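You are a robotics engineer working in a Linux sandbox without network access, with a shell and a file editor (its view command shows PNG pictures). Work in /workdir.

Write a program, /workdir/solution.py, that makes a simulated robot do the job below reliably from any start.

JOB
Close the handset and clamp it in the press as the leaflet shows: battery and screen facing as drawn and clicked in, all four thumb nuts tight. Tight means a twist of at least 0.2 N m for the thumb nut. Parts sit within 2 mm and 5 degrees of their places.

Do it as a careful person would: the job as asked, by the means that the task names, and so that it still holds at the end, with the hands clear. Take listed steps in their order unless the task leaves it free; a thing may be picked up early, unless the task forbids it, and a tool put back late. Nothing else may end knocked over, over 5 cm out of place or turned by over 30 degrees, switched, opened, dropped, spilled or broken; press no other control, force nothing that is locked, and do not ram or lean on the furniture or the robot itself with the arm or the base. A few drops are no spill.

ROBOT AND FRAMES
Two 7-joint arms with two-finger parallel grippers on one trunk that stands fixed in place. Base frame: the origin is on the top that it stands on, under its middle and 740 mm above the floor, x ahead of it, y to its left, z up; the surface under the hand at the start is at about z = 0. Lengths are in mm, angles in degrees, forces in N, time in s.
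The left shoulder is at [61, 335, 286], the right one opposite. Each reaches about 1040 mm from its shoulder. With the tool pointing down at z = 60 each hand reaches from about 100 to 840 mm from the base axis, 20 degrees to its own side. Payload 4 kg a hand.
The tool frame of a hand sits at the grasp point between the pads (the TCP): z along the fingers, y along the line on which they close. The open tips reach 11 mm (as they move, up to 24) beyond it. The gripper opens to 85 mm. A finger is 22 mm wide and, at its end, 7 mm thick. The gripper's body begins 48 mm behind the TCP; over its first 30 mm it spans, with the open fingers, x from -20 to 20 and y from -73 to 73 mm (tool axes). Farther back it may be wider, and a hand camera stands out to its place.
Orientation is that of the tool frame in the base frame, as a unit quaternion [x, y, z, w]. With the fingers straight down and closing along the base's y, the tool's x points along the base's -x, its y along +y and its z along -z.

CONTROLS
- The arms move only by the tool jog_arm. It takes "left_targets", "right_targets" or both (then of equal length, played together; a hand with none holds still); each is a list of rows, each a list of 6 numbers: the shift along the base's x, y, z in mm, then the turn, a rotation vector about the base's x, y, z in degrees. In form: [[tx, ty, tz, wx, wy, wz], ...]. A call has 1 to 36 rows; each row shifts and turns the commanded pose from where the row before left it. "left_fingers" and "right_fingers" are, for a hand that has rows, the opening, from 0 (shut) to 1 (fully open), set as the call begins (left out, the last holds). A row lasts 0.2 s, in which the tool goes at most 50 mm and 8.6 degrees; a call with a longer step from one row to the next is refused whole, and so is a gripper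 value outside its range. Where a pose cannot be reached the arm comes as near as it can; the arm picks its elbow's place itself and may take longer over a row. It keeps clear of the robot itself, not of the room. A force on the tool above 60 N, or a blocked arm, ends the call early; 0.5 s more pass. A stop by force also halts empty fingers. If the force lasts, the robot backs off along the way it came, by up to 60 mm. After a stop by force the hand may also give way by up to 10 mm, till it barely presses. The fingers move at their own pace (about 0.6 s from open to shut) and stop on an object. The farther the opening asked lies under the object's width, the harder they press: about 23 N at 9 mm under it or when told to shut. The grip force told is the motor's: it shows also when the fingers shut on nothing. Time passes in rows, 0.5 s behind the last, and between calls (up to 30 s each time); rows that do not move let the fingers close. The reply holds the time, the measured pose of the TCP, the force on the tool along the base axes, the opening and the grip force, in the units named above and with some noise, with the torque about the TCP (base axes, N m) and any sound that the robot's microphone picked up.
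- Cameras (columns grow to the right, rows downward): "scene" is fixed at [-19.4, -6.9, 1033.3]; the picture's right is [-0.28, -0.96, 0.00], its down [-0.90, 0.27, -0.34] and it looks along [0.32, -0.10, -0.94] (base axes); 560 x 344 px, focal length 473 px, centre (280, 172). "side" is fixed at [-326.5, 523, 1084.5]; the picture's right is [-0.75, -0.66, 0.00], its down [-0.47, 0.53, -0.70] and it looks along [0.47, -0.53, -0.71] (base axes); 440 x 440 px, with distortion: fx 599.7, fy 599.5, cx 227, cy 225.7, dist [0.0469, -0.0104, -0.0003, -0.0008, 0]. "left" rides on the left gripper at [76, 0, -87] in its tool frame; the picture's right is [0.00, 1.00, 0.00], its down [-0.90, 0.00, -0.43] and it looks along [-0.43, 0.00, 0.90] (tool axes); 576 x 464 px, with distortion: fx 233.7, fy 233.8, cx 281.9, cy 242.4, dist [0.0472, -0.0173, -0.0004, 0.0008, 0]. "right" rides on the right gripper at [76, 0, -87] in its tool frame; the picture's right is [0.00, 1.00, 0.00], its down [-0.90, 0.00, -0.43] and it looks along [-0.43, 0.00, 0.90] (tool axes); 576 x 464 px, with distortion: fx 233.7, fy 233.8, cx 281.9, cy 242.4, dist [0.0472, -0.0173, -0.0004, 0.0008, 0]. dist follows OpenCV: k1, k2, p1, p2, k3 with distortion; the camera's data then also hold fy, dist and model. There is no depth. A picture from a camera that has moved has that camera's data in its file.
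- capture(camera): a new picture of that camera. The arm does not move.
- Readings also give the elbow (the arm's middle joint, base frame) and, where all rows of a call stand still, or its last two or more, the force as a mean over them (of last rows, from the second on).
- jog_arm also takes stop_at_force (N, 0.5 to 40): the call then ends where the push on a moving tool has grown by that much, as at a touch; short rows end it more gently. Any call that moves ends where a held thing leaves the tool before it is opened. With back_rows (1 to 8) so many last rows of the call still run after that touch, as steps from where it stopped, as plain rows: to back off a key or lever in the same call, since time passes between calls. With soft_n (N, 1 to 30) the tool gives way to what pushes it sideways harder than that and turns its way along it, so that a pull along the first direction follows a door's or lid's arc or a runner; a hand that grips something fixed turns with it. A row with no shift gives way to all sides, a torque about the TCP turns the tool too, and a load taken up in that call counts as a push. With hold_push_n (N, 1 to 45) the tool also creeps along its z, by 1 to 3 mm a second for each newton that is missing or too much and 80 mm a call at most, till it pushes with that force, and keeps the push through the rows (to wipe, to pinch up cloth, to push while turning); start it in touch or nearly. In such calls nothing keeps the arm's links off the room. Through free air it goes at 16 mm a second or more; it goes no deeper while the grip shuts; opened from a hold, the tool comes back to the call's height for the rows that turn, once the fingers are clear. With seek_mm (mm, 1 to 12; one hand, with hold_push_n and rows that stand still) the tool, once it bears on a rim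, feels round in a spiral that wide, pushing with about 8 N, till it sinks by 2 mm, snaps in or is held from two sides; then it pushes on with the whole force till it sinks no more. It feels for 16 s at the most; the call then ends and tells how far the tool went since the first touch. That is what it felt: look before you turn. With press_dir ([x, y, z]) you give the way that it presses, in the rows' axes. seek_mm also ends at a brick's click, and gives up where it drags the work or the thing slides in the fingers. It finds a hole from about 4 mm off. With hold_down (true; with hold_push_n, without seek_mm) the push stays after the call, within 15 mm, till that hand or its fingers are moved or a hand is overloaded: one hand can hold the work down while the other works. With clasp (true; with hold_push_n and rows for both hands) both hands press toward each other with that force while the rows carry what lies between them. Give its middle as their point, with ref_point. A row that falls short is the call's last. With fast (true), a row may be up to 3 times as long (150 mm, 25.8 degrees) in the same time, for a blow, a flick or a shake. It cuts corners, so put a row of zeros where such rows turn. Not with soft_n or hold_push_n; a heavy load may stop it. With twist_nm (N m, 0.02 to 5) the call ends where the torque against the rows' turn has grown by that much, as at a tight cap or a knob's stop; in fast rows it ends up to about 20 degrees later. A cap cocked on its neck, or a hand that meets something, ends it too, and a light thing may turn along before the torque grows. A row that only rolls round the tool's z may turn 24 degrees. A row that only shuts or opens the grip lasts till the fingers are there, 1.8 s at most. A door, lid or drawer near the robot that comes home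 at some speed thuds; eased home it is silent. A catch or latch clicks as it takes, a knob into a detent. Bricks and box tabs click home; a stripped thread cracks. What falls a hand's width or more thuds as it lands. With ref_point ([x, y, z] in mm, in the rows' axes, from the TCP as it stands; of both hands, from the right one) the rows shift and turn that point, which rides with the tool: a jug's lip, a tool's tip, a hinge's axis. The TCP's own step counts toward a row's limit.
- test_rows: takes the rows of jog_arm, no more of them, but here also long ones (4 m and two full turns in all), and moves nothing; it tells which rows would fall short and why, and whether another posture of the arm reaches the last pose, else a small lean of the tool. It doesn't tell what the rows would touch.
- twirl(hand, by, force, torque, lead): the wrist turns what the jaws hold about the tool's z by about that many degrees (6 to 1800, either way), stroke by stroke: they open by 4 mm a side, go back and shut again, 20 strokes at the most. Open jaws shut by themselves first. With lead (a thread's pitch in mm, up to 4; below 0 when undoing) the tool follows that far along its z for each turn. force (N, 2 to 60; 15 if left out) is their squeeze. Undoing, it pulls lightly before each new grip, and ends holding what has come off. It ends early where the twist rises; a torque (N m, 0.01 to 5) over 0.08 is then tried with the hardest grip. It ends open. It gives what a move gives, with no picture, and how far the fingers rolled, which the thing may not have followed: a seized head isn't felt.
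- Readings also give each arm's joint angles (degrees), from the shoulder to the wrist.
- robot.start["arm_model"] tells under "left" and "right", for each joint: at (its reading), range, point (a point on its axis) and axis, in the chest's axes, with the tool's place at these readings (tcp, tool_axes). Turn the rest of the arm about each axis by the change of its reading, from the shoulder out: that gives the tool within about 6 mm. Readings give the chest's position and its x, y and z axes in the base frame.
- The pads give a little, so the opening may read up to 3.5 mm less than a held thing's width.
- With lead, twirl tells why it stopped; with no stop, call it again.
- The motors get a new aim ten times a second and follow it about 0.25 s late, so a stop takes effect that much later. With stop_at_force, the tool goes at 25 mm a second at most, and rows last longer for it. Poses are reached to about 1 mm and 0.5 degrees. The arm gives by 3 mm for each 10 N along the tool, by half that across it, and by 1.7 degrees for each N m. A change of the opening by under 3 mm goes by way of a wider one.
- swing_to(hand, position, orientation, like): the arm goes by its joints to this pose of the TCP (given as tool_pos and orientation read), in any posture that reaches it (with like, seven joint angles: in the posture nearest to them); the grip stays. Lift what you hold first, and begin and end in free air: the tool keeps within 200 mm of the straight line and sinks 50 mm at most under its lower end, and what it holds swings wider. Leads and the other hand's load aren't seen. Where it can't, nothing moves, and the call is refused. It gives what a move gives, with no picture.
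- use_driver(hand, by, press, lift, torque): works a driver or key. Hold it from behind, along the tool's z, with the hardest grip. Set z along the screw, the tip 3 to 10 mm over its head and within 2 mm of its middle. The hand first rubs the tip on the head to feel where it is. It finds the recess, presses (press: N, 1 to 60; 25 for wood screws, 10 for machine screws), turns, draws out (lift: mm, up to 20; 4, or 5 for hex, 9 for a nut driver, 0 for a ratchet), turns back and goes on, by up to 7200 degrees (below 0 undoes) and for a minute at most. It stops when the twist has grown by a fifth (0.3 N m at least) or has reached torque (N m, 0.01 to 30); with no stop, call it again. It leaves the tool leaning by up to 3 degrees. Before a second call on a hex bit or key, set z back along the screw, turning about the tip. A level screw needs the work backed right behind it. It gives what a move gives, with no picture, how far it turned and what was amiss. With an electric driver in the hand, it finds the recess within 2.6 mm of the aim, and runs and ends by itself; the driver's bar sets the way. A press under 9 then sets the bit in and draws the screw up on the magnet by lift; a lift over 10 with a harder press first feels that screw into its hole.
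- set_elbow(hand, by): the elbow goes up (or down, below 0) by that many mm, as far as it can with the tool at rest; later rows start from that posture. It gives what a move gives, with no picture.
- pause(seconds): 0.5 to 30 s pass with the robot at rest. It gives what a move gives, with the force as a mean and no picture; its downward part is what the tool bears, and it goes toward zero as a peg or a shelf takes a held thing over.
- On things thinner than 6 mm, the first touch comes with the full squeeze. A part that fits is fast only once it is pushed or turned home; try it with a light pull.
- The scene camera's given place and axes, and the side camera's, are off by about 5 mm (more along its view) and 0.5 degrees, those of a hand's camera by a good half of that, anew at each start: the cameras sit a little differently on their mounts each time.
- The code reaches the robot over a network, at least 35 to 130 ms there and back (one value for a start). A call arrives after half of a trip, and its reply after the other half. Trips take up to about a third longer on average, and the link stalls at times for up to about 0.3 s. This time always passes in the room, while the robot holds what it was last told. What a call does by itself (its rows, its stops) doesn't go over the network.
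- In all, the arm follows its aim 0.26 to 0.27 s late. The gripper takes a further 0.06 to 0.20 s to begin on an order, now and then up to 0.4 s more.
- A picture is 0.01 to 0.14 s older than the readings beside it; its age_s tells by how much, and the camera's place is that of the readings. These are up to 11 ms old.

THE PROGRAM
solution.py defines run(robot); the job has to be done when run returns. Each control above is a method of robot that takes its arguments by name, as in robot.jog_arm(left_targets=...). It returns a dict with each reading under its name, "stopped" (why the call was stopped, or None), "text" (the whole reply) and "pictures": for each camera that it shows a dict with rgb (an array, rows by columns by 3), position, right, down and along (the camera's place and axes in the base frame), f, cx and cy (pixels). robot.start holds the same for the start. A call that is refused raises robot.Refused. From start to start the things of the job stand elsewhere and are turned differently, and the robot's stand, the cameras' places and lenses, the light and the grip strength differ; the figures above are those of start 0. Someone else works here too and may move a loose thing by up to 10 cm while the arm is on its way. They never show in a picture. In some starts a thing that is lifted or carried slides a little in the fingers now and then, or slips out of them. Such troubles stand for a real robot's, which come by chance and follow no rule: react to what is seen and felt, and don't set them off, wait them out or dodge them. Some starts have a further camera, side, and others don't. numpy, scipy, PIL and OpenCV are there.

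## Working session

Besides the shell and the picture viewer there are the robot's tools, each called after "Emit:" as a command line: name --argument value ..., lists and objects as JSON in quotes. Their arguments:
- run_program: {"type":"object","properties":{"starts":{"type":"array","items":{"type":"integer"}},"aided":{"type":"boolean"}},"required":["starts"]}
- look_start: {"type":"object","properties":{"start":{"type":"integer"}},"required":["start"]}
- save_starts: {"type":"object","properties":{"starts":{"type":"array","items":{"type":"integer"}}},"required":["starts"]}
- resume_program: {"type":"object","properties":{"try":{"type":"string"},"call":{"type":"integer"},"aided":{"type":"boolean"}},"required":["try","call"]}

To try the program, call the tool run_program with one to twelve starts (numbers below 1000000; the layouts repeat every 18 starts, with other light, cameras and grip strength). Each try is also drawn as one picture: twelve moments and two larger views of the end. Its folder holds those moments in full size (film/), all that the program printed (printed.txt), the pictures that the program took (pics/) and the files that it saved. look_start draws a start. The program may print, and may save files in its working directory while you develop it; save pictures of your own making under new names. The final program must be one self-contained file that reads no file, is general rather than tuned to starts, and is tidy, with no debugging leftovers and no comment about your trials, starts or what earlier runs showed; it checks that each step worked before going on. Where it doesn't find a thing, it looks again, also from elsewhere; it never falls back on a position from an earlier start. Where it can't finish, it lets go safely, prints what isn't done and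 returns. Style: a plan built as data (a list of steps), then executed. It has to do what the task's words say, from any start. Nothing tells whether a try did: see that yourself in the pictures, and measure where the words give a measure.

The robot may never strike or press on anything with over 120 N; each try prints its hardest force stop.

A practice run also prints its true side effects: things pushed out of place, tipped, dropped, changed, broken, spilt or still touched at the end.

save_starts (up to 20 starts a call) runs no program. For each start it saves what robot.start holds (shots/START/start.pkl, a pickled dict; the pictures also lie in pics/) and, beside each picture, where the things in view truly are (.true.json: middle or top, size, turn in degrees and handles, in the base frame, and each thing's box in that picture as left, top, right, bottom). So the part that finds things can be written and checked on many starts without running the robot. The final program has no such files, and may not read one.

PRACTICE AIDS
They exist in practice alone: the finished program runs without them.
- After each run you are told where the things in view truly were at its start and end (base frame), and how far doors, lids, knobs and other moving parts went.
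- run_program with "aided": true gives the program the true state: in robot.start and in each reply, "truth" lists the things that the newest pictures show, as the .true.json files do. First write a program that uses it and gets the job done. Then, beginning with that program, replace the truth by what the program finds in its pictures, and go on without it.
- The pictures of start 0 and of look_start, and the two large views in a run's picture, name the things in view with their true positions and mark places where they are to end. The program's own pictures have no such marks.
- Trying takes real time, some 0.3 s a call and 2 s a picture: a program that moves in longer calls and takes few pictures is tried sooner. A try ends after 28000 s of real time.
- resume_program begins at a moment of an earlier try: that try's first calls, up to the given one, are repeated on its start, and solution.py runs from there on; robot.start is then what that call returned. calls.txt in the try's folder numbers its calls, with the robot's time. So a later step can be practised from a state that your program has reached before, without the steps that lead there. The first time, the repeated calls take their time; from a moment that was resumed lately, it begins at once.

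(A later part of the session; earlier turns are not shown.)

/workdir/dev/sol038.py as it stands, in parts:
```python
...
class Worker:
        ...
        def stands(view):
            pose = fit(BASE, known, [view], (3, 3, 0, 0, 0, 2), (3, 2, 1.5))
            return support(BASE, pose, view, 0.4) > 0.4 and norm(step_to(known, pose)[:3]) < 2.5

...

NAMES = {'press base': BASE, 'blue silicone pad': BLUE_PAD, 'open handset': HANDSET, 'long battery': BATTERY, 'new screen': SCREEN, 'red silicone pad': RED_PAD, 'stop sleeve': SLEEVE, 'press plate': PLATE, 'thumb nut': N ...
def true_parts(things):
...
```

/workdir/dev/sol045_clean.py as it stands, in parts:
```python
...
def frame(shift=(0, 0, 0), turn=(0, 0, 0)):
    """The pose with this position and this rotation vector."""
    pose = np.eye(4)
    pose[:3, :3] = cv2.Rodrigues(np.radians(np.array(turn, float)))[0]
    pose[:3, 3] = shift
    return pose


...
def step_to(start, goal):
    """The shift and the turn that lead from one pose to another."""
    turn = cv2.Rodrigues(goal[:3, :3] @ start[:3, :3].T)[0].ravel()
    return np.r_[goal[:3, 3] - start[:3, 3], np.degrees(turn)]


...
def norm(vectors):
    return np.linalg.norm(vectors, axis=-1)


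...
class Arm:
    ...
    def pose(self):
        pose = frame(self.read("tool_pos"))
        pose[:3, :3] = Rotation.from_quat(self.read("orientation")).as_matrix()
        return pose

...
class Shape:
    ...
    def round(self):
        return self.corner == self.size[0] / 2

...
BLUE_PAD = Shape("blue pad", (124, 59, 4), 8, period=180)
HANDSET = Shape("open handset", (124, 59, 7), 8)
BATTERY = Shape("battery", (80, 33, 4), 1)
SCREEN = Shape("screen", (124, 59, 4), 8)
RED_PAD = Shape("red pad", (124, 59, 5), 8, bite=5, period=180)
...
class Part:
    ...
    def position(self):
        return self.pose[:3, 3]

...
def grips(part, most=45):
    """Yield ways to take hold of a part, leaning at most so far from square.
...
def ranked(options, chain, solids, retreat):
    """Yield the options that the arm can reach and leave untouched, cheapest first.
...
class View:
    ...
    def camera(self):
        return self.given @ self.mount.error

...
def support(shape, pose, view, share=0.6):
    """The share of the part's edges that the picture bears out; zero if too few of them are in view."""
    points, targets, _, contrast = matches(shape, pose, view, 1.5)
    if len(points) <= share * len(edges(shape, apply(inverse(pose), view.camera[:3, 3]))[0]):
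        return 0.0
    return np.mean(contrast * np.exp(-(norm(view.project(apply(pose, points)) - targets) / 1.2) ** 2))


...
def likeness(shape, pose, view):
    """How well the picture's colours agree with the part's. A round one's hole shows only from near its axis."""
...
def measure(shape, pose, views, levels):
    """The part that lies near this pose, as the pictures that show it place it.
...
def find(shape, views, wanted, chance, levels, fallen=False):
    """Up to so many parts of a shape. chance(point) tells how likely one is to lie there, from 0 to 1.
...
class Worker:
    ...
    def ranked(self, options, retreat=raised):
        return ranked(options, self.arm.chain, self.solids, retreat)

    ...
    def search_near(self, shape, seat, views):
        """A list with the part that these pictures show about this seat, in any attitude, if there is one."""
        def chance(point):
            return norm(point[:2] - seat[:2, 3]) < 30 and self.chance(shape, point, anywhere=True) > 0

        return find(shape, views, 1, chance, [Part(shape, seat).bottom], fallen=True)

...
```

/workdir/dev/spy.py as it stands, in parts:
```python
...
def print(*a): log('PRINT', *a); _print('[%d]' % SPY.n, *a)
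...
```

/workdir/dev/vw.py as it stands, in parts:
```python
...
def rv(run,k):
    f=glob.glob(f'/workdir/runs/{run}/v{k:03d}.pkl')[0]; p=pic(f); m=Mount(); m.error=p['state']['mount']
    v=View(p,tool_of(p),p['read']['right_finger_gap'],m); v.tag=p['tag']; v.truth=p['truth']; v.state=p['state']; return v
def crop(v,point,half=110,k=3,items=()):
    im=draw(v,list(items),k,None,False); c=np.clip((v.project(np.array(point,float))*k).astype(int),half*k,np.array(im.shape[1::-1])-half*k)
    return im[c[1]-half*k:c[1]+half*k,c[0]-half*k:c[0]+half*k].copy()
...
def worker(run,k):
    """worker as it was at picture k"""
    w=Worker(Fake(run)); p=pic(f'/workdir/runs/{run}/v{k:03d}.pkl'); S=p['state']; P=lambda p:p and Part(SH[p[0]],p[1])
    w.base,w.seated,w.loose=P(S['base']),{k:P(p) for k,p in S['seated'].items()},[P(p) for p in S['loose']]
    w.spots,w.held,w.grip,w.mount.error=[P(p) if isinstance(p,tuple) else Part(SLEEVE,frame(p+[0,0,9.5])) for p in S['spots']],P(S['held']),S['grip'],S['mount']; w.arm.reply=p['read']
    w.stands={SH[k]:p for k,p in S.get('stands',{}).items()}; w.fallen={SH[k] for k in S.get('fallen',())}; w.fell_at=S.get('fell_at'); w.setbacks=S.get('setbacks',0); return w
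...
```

```bash
cd /workdir/dev; n=$(grep -n "#315 capture" ../runs/045_start75/log.txt | cut -d: -f1); tail -n +$n ../runs/045_start75/log.txt | grep -E "^@|SETBACK|LANDED|inspect" | grep -v "^@    \(sleeve\|thumb\|clear\|red\)" | awk '!/measure score/ || $4>0.33' | cut -c1-150 | head -60
cat > r1.py <<'E'
from vw import *
ims=[]
for run,k,name in [('045_start75',73,'new screen'),('045_start75',74,'new screen'),('045_start77',106,'new screen'),('045_start80',42,'open handset'),('045_start82',47,'open handset'),('045_start78',93,'red silicone pad')]:
    v=rv(run,k); c=[t['centre'] for t in v.truth if t['name']==name]
    if not c:
        for k in range(k,k-12,-1):
            v=rv(run,k); c=[t['centre'] for t in v.truth if t['name']==name]
            if c: break
    im=cv2.resize(crop(v,c[0],170,2),(500,500),interpolation=cv2.INTER_AREA); cv2.putText(im,f'{run[9:]} v{k}',(5,20),0,.7,(0,255,255),2); ims.append(im)
cv2.imwrite('a.png',np.vstack([np.hstack(ims[:3]),np.hstack(ims[3:])]))
E
python r1.py
```

```text
  #315 capture v073 inspect screen
  #319 capture v074 inspect screen
  #322 capture v075 inspect screen
@   measure score 0.51 err [ 0.1 -0.  -0.4 -0.1  0.  -0. ]
@   measure score 0.51 err [-0.4 -1.7  1.6 23.5 -9.4 -2. ]
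@   measure score 0.44 err [-1.   0.5 -4.4 54.3  3.5  0.3]
@   measure score 0.36 err [-0.5  0.9  2.4  0.8 -2.   0.5]
@   measure score 0.37 err [ 0.3  0.3 -0.3 -0.6  0.5 -0.2]
@   measure score 0.35 err [-0.8  0.  -0.4  0.7 -1.5 -0.2]
@   measure score 0.35 err [ 0.3 -0.8 -5.7 30.4  2.6  0.1]
@   measure score 0.39 err [ -0.2  -0.8  -4.1 -43.7  -3.1  -0.7]
@   measure score 0.51 err [ 0.1 -2.6  1.1 24.6  7.1  1.8]
@   measure score 0.36 err [ 0.9  3.5 15.8 45.3 -9.  -0.6]
@   measure score 0.43 err [ 1.  -0.6 -9.4 52.7  7.2  1.2]
@   measure score 0.38 err [  1.2  -1.6  -8.1 -36.    6.1  -1. ]
@ inspect screen NOT SEEN cpu 4.1
@ recover  cpu 0.0
@ check_press at [ 345.4 -104.7    8. ] slope 0.0 err [0.4 0.3 0. ] yaw 0.1 ttilt 0 cpu 0.0
LANDED new screen [-0.4 -0.3 29. ] tilt 0 yaw -90.0
  #330 capture v077 inspect screen
  #333 capture v078 inspect screen
  #336 capture v079 inspect screen
@   measure score 0.50 err [-0.2 -0.3 -0.5 -0.2  0.2 -0. ]
@   measure score 0.50 err [-1.8  0.3 16.9  1.1 15.6 -0.4]
@   measure score 0.35 err [ 0.1  0.1  0.5  0.2  0.6 -0.3]
@   measure score 0.43 err [-2.6  0.5 -5.6 56.4  0.5  0.2]
@   measure score 0.40 err [0.1 0.1 0.  0.2 0.2 0.1]
@   measure score 0.34 err [ 1.7  0.1 -2.2 -2.2 -0.3  2.4]
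@   measure score 0.50 err [ 4.7 -2.5 10.4  0.7 -4.1 -0.6]
@   measure score 0.51 err [  0.4   0.   -5.  -29.2   0.4  -0.1]
@   measure score 0.35 err [ 0.2 -0.8 -5.7 30.   2.2 -0.2]
@   measure score 0.35 err [ -0.3  -0.9  -3.7 -44.   -4.5  -0.6]
@   measure score 0.38 err [-0.1  1.3  4.9 25.5  0.1  0.2]
@   measure score 0.38 err [ -0.1   0.2   6.9 -27.8   2.3  -0.4]
@   measure score 0.37 err [  1.1  -0.7 -10.   53.8  10.5   0.9]
@   measure score 0.36 err [  1.   -1.9  -6.9 -37.6   4.   -0.4]
@   measure score 0.35 err [ 0.   0.  -0.2 -0.2 -0.7 -0.1]
@ inspect screen NOT SEEN cpu 4.8
@ survey 
@    screen [ 345.3 -104.6   29. ] slope 0 score 0.87 n8
@ confirm screen at [ 344.9 -104.8   29. ] slope 0.0 err [-0.1  0.2  0. ] yaw 0.4 ttilt 0 cpu 0.3
@ pick  cpu 81.9
@ gauge screen change [ 0.4 -0.2  0.1 -0.  -0.4  0.4] at [ 346.  -104.6   81.6] slope 0.7 err [-0.   0.4  0.6] yaw 0.1 ttilt 1 cpu 0.0
@ bring  cpu 82.0
@ lower short 3.7 cpu 0.0
  #394 capture v093 inspect screen
  #397 capture v094 inspect screen
  #400 capture v095 inspect screen
@   measure score 0.51 err [ 0.2 -0.1 -0.2 -0.1  0.2 -0.1]
@   measure score 0.40 err [ 0.9  1.5  5.5 27.7 -0.4 -0. ]
@   measure score 0.37 err [  0.2   0.4   3.3 -24.7   7.8  -0.8]
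@   measure score 0.38 err [ 0.5  3.6 13.4 49.4 -3.  -0.3]
@   measure score 0.39 err [ 0.   1.1  0.6 -1.4  2.1 -1.5]
@   measure score 0.37 err [-0.1 -0.8 -6.4 56.9 -2.2 -0.5]
@   measure score 0.38 err [ -1.3  -2.7  -8.5 -39.7  -2.5   0.7]
@   measure score 0.36 err [-0.2  0.1 -0.1  0.2 -0.4  0.2]
@   measure score 0.51 err [  0.5   0.   -5.1 -29.1   0.3  -0.1]
@   measure score 0.35 err [ 0.1 -0.5 -6.  31.3  2.2  0.2]
@   measure score 0.39 err [-0.2  1.5  5.1 25.   0.   0. ]
@   measure score 0.38 err [  1.2  -1.7  -8.5 -37.2   5.5  -0.7]
```

View /workdir/dev/a.png

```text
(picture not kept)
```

```bash
cd /workdir/dev; cat a_core.py
```

```text
"""Close the handset and clamp it in the screen press, in the leaflet's order.

The right hand does the work and finds everything with its own camera. Lengths are in mm
and angles in degrees. A pose is a 4x4 matrix; a part's pose lies in its middle, with x
along its length and z along its height.
"""
import contextlib
import functools
import heapq
import itertools
from collections.abc import Callable
from dataclasses import dataclass, field
from typing import NamedTuple

import cv2
import numpy as np
from scipy import fft
from scipy.spatial.transform import Rotation


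class Setback(Exception):
    """A step did not go as meant. It may be tried again after a fresh look."""


# ---------------------------------------------------------------- geometry

UP = np.array([0.0, 0.0, 1.0])


def frame(shift=(0, 0, 0), turn=(0, 0, 0)):
    """The pose with this position and this rotation vector."""
    pose = np.eye(4)
    pose[:3, :3] = cv2.Rodrigues(np.radians(np.array(turn, float)))[0]
    pose[:3, 3] = shift
    return pose


def spin(angle):
    return frame(turn=(0, 0, angle))


FLIP = frame(turn=(180, 0, 0))


def pointing(point, heading, lean=0):
    """The tool pointing down, its camera toward the heading; a lean lowers the camera."""
    return frame(point) @ spin(heading) @ frame(turn=(0, lean, 0)) @ FLIP


def raised(pose, height):
    return frame((0, 0, height)) @ pose


def backed(pose, distance):
    """The tool drawn back along its fingers."""
    return pose @ frame((0, 0, -distance))


def eased(pose, distance):
    """The tool drawn up as steeply as it can be without going sideways between its fingers."""
    way = UP - pose[2, 1] * pose[:3, 1]
    return frame(distance * way / norm(way)) @ pose


def coming(pose, distance):
    """The tool on its way to a grip: it waits in line with the part, and comes down steeply from there."""
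    return backed(pose, distance) if distance >= HOVER else eased(pose, distance)


def moved(pose, step):
    """The pose shifted, and turned about its own origin, along the outer axes."""
    result = frame(pose[:3, 3] + step[:3], step[3:])
    result[:3, :3] = result[:3, :3] @ pose[:3, :3]
    return result


def step_to(start, goal):
    """The shift and the turn that lead from one pose to another."""
    turn = cv2.Rodrigues(goal[:3, :3] @ start[:3, :3].T)[0].ravel()
    return np.r_[goal[:3, 3] - start[:3, 3], np.degrees(turn)]


def apply(pose, points):
    return np.asarray(points, float) @ pose[:3, :3].T + pose[:3, 3]


def inverse(pose):
    return np.linalg.inv(pose)


def norm(vectors):
    return np.linalg.norm(vectors, axis=-1)


def wrap(angle):
    return (angle + 180) % 360 - 180


def azimuth(vector):
    return np.degrees(np.arctan2(vector[1], vector[0]))


def slope(pose):
    """The angle between the pose's z axis and the vertical, up or down."""
    return np.degrees(np.arccos(min(1.0, abs(pose[2, 2]))))


def turn_to(first, second):
    """The shortest turn that takes the first direction into the second."""
    side = np.cross(first, second)
    return side / max(norm(side), 1e-9) * np.degrees(np.arctan2(norm(side), first @ second))


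def tipping(axis):
    return turn_to(UP, axis)


def levelled(pose):
    """The pose turned about its origin, by as little as it takes to make its z axis upright or level."""
    axis = pose[:3, 2]
    wanted = np.sign(axis[2]) * UP if slope(pose) < 60 else axis * [1, 1, 0]
    return moved(pose, np.r_[0, 0, 0, turn_to(axis, wanted)])


def lattice(*axes):
    return np.stack(np.meshgrid(*axes, indexing="ij"), -1).reshape(-1, len(axes))


def ring(radius, height, pitch=45):
    angles = np.radians(range(0, 360, pitch))
    return np.c_[radius * np.cos(angles), radius * np.sin(angles), 0 * angles + height]


@dataclass
class Solid:
    """An upright prism with rounded corners, to be kept clear of."""
    pose: np.ndarray
    size: tuple
    corner: float = 0

    def distance(self, points):
        beyond = abs(apply(inverse(self.pose), points)) - np.array(self.size) / 2
        flat = beyond[..., :2] + self.corner
        side = norm(np.maximum(flat, 0)) + np.minimum(flat.max(-1), 0) - self.corner
        both = np.stack([side, beyond[..., 2]], -1)
        return norm(np.maximum(both, 0)) + np.minimum(both.max(-1), 0)


def column(point, diameter, height):
    return Solid(frame((point[0], point[1], height / 2)), (diameter, diameter, height), diameter / 2)


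# ---------------------------------------------------------------- the robot

TRUNK = [column((0, 0), 96, 60), column((0, 0), 36, 2000), Solid(frame((0, 0, 96)), (142, 54, 20))]
HOVER = 48              # the hand waits and looks this far from where it grips or lets go
WRIST = 310             # from the tool point back to the wrist's bend
HAND_BALLS = np.array(  # x, y, z, radius: camera, its bracket, the box opposite, the wrist
    [(76, 0, -87, 21), (52, 0, -106, 16), (-45, 0, -82, 24), (-45, 0, -103, 24),
     (58, 22, -187, 36), (58, -22, -187, 36), (0, 0, -105, 38)]
    + [(0, 0, z, 46) for z in range(-140, -341, -25)], float)


def tip_depth(gap):
    """How far the fingertips reach beyond the tool point."""
    return float(np.interp(gap, [0, 20, 33, 45, 59, 70, 85], [24, 24.2, 23.3, 21.7, 19.2, 16.4, 11.1]))


def finger_blocks(gap, counts=(2, 2, 2)):
    """The fingers' links as clouds of points in the tool frame."""
    half, tip = gap / 2, tip_depth(gap)
    sections = np.array([  # z, half width, inner and outer y
        (tip, 11, half, half + 7), (tip - 12, 11, half, half + 8), (tip - 36, 12, half, half + 15),
        (tip - 43, 20, half - 1, half + 22), (tip - 53, 20, half - 3, half + 32),
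        (-88, 20, 0, 48 + 0.6 * half)])
    along, across, out = lattice(*[np.linspace(0, 1, count) for count in counts]).T
    blocks = []
    for side, (first, last) in itertools.product((1, -1), zip(sections, sections[1:])):
        z, width, inner, outer = (first + along[:, None] * (last - first)).T
        blocks.append(np.c_[(2 * across - 1) * width, side * (inner + out * (outer - inner)), z])
    return blocks


def hand_balls(gap, load=()):
    """The hand, with the points of what it holds, as balls in the tool frame."""
    points = np.concatenate(finger_blocks(gap, (3, 5, 3)) + [np.reshape(load, (-1, 3))])
    return np.r_[np.c_[points, np.zeros(len(points))], HAND_BALLS]


def clearance(poses, balls, solids):
    """The least distance from the hand at these poses to the solids, or from its body to the table."""
    points = np.array([apply(pose, balls[:, :3]) for pose in poses])
    low, high = points.min((0, 1)) - 70, points.max((0, 1)) + 70
    least = min(25.0, (points[..., 2] - balls[:, 3])[:, balls[:, 3] > 0].min() - 5)
    for solid in solids:
        if norm(np.clip(solid.pose[:3, 3], low, high) - solid.pose[:3, 3]) < norm(solid.size) / 2:
            least = min(least, (solid.distance(points) - balls[:, 3]).min())
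    return least


class Chain:
    """The kinematics of one arm, in its posture with the elbow up."""

    def __init__(self, start, side):
        model = start["arm_model"][side]
        chest = frame(start["chest position"])
        chest[:3, :3] = np.transpose(start["chest axes"])
        self.home, self.limits = np.array(model["at"]), np.array(model["range"])
        self.points, self.axes = apply(chest, model["point"]), np.array(model["axis"]) @ chest[:3, :3].T
        self.tool = frame(model["tcp"])
        self.tool[:3, :3] = np.transpose(model["tool_axes"])
        self.tool = chest @ self.tool
        self.shoulder = np.r_[self.points[0, :2], self.points[1, 2]]

    def forward(self, joints):
        """The tool's pose, and how it moves with each joint."""
        pose, points, axes = np.eye(4), [], []
        for point, axis, angle in zip(self.points, self.axes, joints - self.home):
            points.append(apply(pose, point))
            axes.append(pose[:3, :3] @ axis)
            pose = pose @ frame(point, axis * angle) @ frame(-point)
        pose = pose @ self.tool
        return pose, np.c_[np.radians(np.cross(axes, pose[:3, 3] - points)), axes].T

    def wrist(self, pose):
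        """From the shoulder to the wrist."""
        return pose[:3, 3] - WRIST * pose[:3, 2] - self.shoulder

    def twist(self, pose):
        """How far the hand is turned from having its camera on the side away from the shoulder."""
        upright = frame(turn=-tipping(-pose[:3, 2])) @ pose
        return wrap(azimuth(upright[:3, 0]) - azimuth(self.wrist(pose)))

    def strain(self, pose):
        """A cost for twisting the hand and for swinging the arm far round."""
        return abs(self.twist(pose)) / 25 + max(0, abs(azimuth(self.wrist(pose))) - 60) / 5

    def solve(self, pose):
        """The joint angles for this pose, or None if they would come close to a limit."""
        if not 240 < norm(self.wrist(pose)) < 725:
            return None
        side = self.axes[0, 2]
        joints = np.array([side * azimuth(self.wrist(pose)), 20, 0, 115, 0, 45, side * self.twist(pose)])
        free, weights = [0, 1, 3, 4, 5, 6], np.array([1, 1, 1, 5, 5, 5])
        for _ in range(25):
            reached, rates = self.forward(joints)
            error = weights * step_to(reached, pose)
            if abs(error).max() < 0.3:
                margin = np.minimum(wrap(joints) - self.limits[:, 0], self.limits[:, 1] - wrap(joints))
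                return wrap(joints) if (margin > [10, 5, 0, 1.5, 10, 5, 10]).all() else None
            rates = weights[:, None] * rates[:, free]
            change = np.linalg.solve(rates.T @ rates + 0.03 * np.eye(6), rates.T @ error)
            joints[free] += change * min(1, 25 / abs(change).max())
        return None

    def path(self, start, goal, level, roll=0):
        """Poses from start to goal, crossing at this height or above, clear of the shoulder.

        The last joint's angle at the start, roll, tells which way round the hand is twisted.
        """
        ends = [np.r_[pose[:2, 3], max(pose[2, 3], level), tipping(-pose[:3, 2]), near + wrap(self.twist(pose) - near)]
                for pose, near in ((start, roll), (goal, 0))]
        sweep = azimuth(self.wrist(goal)) - azimuth(self.wrist(start))
        change = ends[1] - ends[0]
        count = max(norm(change[:3]) / 38, np.hypot(norm(change[3:6]), change[6] + sweep) / 8)
        nearest = min(275, norm(self.wrist(start)), norm(self.wrist(goal)))
        poses = []
        for state in np.linspace(*ends, int(count) + 2):
            pose = frame(state[:3], state[3:6])
            wrist = self.wrist(pose @ FLIP)
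            needed = np.sqrt(max(nearest ** 2 - wrist[2] ** 2, 0))
            pose[:2, 3] += wrist[:2] * max(needed / norm(wrist[:2]) - 1, 0)
            poses.append(pose @ spin(state[6] + azimuth(wrist)) @ FLIP)
        return poses + [goal]

    def paths(self, start, goal, roll):
        """Ways from start to goal: ever higher ones, then such that go round the shoulder."""
        levels = (0, 85, 110, 150, 210, 280)
        for level in levels:
            yield self.path(start, goal, level, roll)
        bearings = np.linspace(*[azimuth(self.wrist(pose)) for pose in (start, goal)], 5)
        detours = ((280, [2]), (215, [1, 2, 3, 4]), (215, range(5)))
        for (radius, chosen), level in itertools.product(detours, levels[2:]):
            stops = [pointing((*self.shoulder[:2], level), bearings[k]) @ frame((radius, 0, 0)) for k in chosen]
            legs = zip([start] + stops, stops + [goal])
            yield [pose for leg in legs for pose in self.path(*leg, level, roll if leg[0] is start else 0)]


def subdivided(start, poses, stride=40, twist=8.4):
    """The way through the poses, cut into steps no longer than a row's."""
    result = []
    for pose in poses:
        step = step_to(start, pose)
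        count = int(np.ceil(max(norm(step[:3]) / stride, norm(step[3:]) / twist) - 0.01))
        result += [moved(start, step * (k + 1) / count) for k in range(count)]
        start = result[-1] if result else start
    return result


class Arm:
    """One arm. Every move is reckoned from the measured pose."""

    def __init__(self, robot, side):
        self.robot, self.side, self.reply = robot, side, robot.start
        self.chain = Chain(robot.start, side)
        self.snapped = False

    def call(self, control, **arguments):
        try:
            self.reply = getattr(self.robot, control)(**arguments)
        except self.robot.Refused as refusal:
            raise Setback(f"{control} was refused: {refusal}") from refusal
        self.listen(self.reply)
        if "left the tool" in (self.reply["stopped"] or ""):
            raise Setback("the part slipped out of the fingers")
        return self.reply["stopped"]

    def listen(self, reply):
        self.snapped |= "snap" in reply["text"].partition("heard:")[2].split("\n")[0]
        return reply

    def read(self, name):
        return np.array(self.reply[f"{self.side}_{name}"], float)

    @property
    def pose(self):
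        pose = frame(self.read("tool_pos"))
        pose[:3, :3] = Rotation.from_quat(self.read("orientation")).as_matrix()
        return pose

    @property
    def gap(self):
        return float(self.read("finger_gap"))

    @property
    def bears(self):
        """Whether the hand is pressing on something."""
        return norm(self.read("contact_force")) > 4

    def jog(self, rows, gap=None, **options):
        """Run the rows. Returns why they were stopped, if they were."""
        if gap is not None:
            options[f"{self.side}_fingers"] = float(np.clip(gap / 85, 0, 1))
        rows = np.reshape(rows, (-1, 6)).round(3).tolist() or [[0.0] * 6]
        for first in range(0, len(rows), 36):
            if self.call("jog_arm", **{f"{self.side}_targets": rows[first:first + 36]}, **options):
                break
        return self.reply["stopped"]

    def follow(self, poses, gap=None, stride=40, **options):
        poses = [self.pose] + subdivided(self.pose, poses, stride)
        return self.jog([step_to(*pair) for pair in zip(poses, poses[1:])], gap, **options)

    def move(self, *poses, gap=None, stride=40):
        """Go through free air."""
        stopped = self.follow(poses, gap, stride)
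        miss = norm(step_to(self.pose, poses[-1])[:3])
        if stopped or miss > 8:
            raise Setback(f"a move ended {miss:.0f} mm short: {stopped or 'out of reach'}")

    def settle(self, pose):
        """Take out what friction leaves of a move's error."""
        for _ in range(6):
            error = step_to(self.pose, pose)
            if not self.bears and (norm(error[:2]) > 0.55 or abs(error[2]) > 0.7 or norm(error[3:]) > 0.5):
                self.jog([error])

    def touch(self, pose, force, stride=5):
        """Go slowly toward the pose until something pushes back. Returns the way left."""
        start = self.pose
        way = step_to(start, pose)[:3]
        self.follow([pose], stride=stride, stop_at_force=force)
        return step_to(self.pose, pose)[:3] @ way / norm(way)

    def fingers(self, gap):
        self.jog([], gap)

    def swing(self, pose):
        """Go to the pose by the joints, ending with the elbow up."""
        quaternion = Rotation.from_matrix(pose[:3, :3]).as_quat()
        joints = self.chain.solve(pose)
        if joints is None or self.call("swing_to", hand=self.side, position=pose[:3, 3].tolist(),
                                       orientation=quaternion.tolist(), like=joints.tolist()):
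            raise Setback("the arm could not swing to its place")

    def way(self, goal, solids, gap=None, load=()):
        """The lowest way to the goal that is clear of the solids, or None."""
        start, balls = self.pose, hand_balls(max(self.gap, gap or 0), load)
        wanted = min(10, clearance([start, goal], balls, solids) - 1)
        best, most = None, min(wanted, 2) - 0.01
        for path in self.chain.paths(start, goal, self.read("joint angles")[6]):
            room = clearance(subdivided(start, path, 15), balls, solids)
            if room > most:
                best, most = path, room
            if room >= wanted:
                break
        return best

    def travel(self, goal, solids, gap=None, load=()):
        path = self.way(goal, solids, gap, load)
        if path is None:
            raise Setback("there is no clear way for the hand")
        self.move(*path, gap=gap)
        if abs(self.read("joint angles")[2]) > 35:
            self.call("set_elbow", hand=self.side, by=300)
```

```bash
cd /workdir/runs; for d in 0[2-4]*; do if [ -f $d/printed.txt ] && grep -q "slipped\|do not hold" $d/printed.txt; then echo "$d: $(grep "slipped\|do not hold" $d/printed.txt | cut -c1-60 | tr '\n' '|')"; fi; done; ls -d 0[2-4]* | cut -c1-3 | uniq -c | tr '\n' ' '
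cd ../dev; cat > r2.py <<'E'
from vw import *
run='045_start75'; w=worker(run,73); seat=w.seated[(0,0,15.5)].pose@frame((0,0,4.1))
for ks in ([73,74,75],[77,78,79],[93,94,95],[51,52,53]):
    V=[rv(run,k) for k in ks]
    p=measure(SCREEN,seat,V,[Part(SCREEN,seat).bottom])
    print(ks,p.score,[(round(support(SCREEN,p.pose,v),2),round(likeness(SCREEN,p.pose,v),2)) for v in V])
    for q in w.search_near(SCREEN,seat,V): print('  ',q.score,step_to(seat,q.pose).round(1),[(round(support(SCREEN,q.pose,v),2),round(likeness(SCREEN,q.pose,v),2)) for v in V])
run='045_start78'; w=worker(run,76); print([(p.shape.name,p.position.round()) for p in w.loose]); print({k.name:p[:3,3].round() for k,p in w.stands.items()})
w=worker(run,70); V=[rv(run,k) for k in range(64,76)]; print([v.tag for v in V]); w.loose=[]
F=find(RED_PAD,[v for v in V if v.tag.startswith('survey')],1,functools.partial(w.chance,RED_PAD,anywhere=True),(0,5,14),True); p=F[0]; print(p.pose.round(2),p.bottom)
pickle.dump(p.pose,open('r78.pkl','wb'))
w.loose=[p]; G=list(grips(p)); print(len(G),len(list(w.ranked(G,coming))))
v=min(V,key=lambda v:norm(v.camera[:3,3]-p.position)); cv2.imwrite('a.png',crop(v,p.position,150,3,[]))
E
python r2.py
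```

```text
021_start1: [58] lay the blue pad on the base: the fingers do not hold t|[100] lay the blue pad on the base: the fingers do not hold |[141] lay the blue pad on the base: the fingers do not hold |
021_start7: [226] put sleeve 3 on its stud: the fingers do not hold the |
022_start1: [148] click the screen in: the fingers do not hold the scree|
022_start12: [143] click the screen in: the fingers do not hold the scree|
022_start17: [112] click the battery in: the fingers do not hold the batt|
022_start3: [319] put sleeve 4 on its stud: the fingers do not hold the |
022_start5: [163] lay the red pad on the screen: the fingers do not hold|
023_start1: [265] click the battery in: the fingers do not hold the batt|
023_start16: [123] click the screen in: the part slipped out of the finge|[181] click the screen in: the part slipped out of the finge|
023_start17: [108] click the battery in: the part slipped out of the fing|
023_start3: [200] put sleeve 1 on its stud: the fingers do not hold the |
023_start7: [225] put sleeve 3 on its stud: the fingers do not hold the |
023_start9: [341] click the battery in: the fingers do not hold the batt|
026_start17: [33] slip the part slipped out of the fingers 209.1 [339.8 1|
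027_start17: [19] slip the part slipped out of the fingers 188.6 [337.9  |
038_start16: [86] lay the open handset on the pad: the part slipped out o|
038_start41: [114] click the battery in: the part slipped out of the fing|
038_start42: [204] put sleeve 1 on its stud: the part slipped out of the |[265] put sleeve 1 on its stud: the part slipped out of the |
038_start46: [374] screw on nut 4: the part slipped out of the fingers|
038_start47: [302] screw on nut 1: the fingers do not hold the thumb nut|
038_start53: [286] lay the clear plate on: the part slipped out of the fi|
041_start55: [383] screw on nut 2: the part slipped out of the fingers|[401] screw on nut 2: the part slipped out of the fingers|[431] screw on nut 2: the part slipped out of the fingers|[455] screw on nut 2: the part slipped out of the fingers|
041_start56: [87] lay the open handset on the pad: the part slipped out o|[149] lay the open handset on the pad: the part slipped out |
044_start103: screw on nut 1: the part slipped out of the fingers|screw on nut 4: the part slipped out of the fingers|
044_start104: screw on nut 2: the part slipped out of the fingers|
      1 020       4 021      12 022      12 023       1 024       1 025       1 026       1 027       1 028       1 029       1 030       1 031       1 032       1 033       1 034       1 035       1 036       1 037      12 038      12 039      10 040       8 041      10 042       1 043      12 044      12 045 [73, 74, 75] 0.9123456415930188 [(np.float64(0.97), np.float64(0.95)), (np.float64(0.98), np.float64(0.88)), (np.float64(0.98), np.float64(0.92))]
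   0.5140724100997949 [   0.2    0.3    0.    -0.    -0.  -179.9] [(np.float64(0.71), np.float64(0.54)), (np.float64(0.82), np.float64(0.64)), (np.float64(0.81), np.float64(0.62))]
[77, 78, 79] 0.8810751685506283 [(np.float64(0.89), np.float64(0.94)), (np.float64(0.98), np.float64(0.88)), (np.float64(0.98), np.float64(0.92))]
   0.5140136440617906 [   0.2    0.2    0.    -0.     0.  -179.9] [(np.float64(0.67), np.float64(0.44)), (np.float64(0.79), np.float64(0.65)), (np.float64(0.76), np.float64(0.68))]
[93, 94, 95] 0.8890669973371129 [(np.float64(0.95), np.float64(0.91)), (np.float64(0.98), np.float64(0.93)), (np.float64(0.96), np.float64(0.86))]
   0.5127822219433285 [  0.9   0.1   0.   -0.    0.  179.8] [(np.float64(0.72), np.float64(0.58)), (np.float64(0.8), np.float64(0.68)), (np.float64(0.73), np.float64(0.66))]
[51, 52, 53] 0.13899352753523705 [(np.float64(0.4), np.float64(0.24)), (np.float64(0.42), np.float64(0.19)), (np.float64(0.44), np.float64(0.46))]
   0.49218461865635565 [  -5.7   13.3    0.     0.     0.  -178.4] [(np.float64(0.69), np.float64(0.74)), (np.float64(0.57), np.float64(0.73)), (np.float64(0.63), np.float64(0.75))]
[]
{'blue pad': array([230.,  15.,  16.]), 'open handset': array([377.,  15.,  18.]), 'battery': array([303., 180.,  16.]), 'screen': array([230., 105.,  16.]), 'red pad': array([377., 105.,  16.])}
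['inspect red pad', 'survey ', 'survey ', 'survey ', 'survey ', 'survey ', 'survey ', 'survey ', 'survey ', 'survey ', 'survey ', 'survey ']
[[  1.     0.01   0.01 365.86]
 [ -0.01   0.97  -0.23  68.76]
 [ -0.01   0.23   0.97  14.12]
 [  0.     0.     0.     1.  ]] 4.360217165411912
1832 0
```

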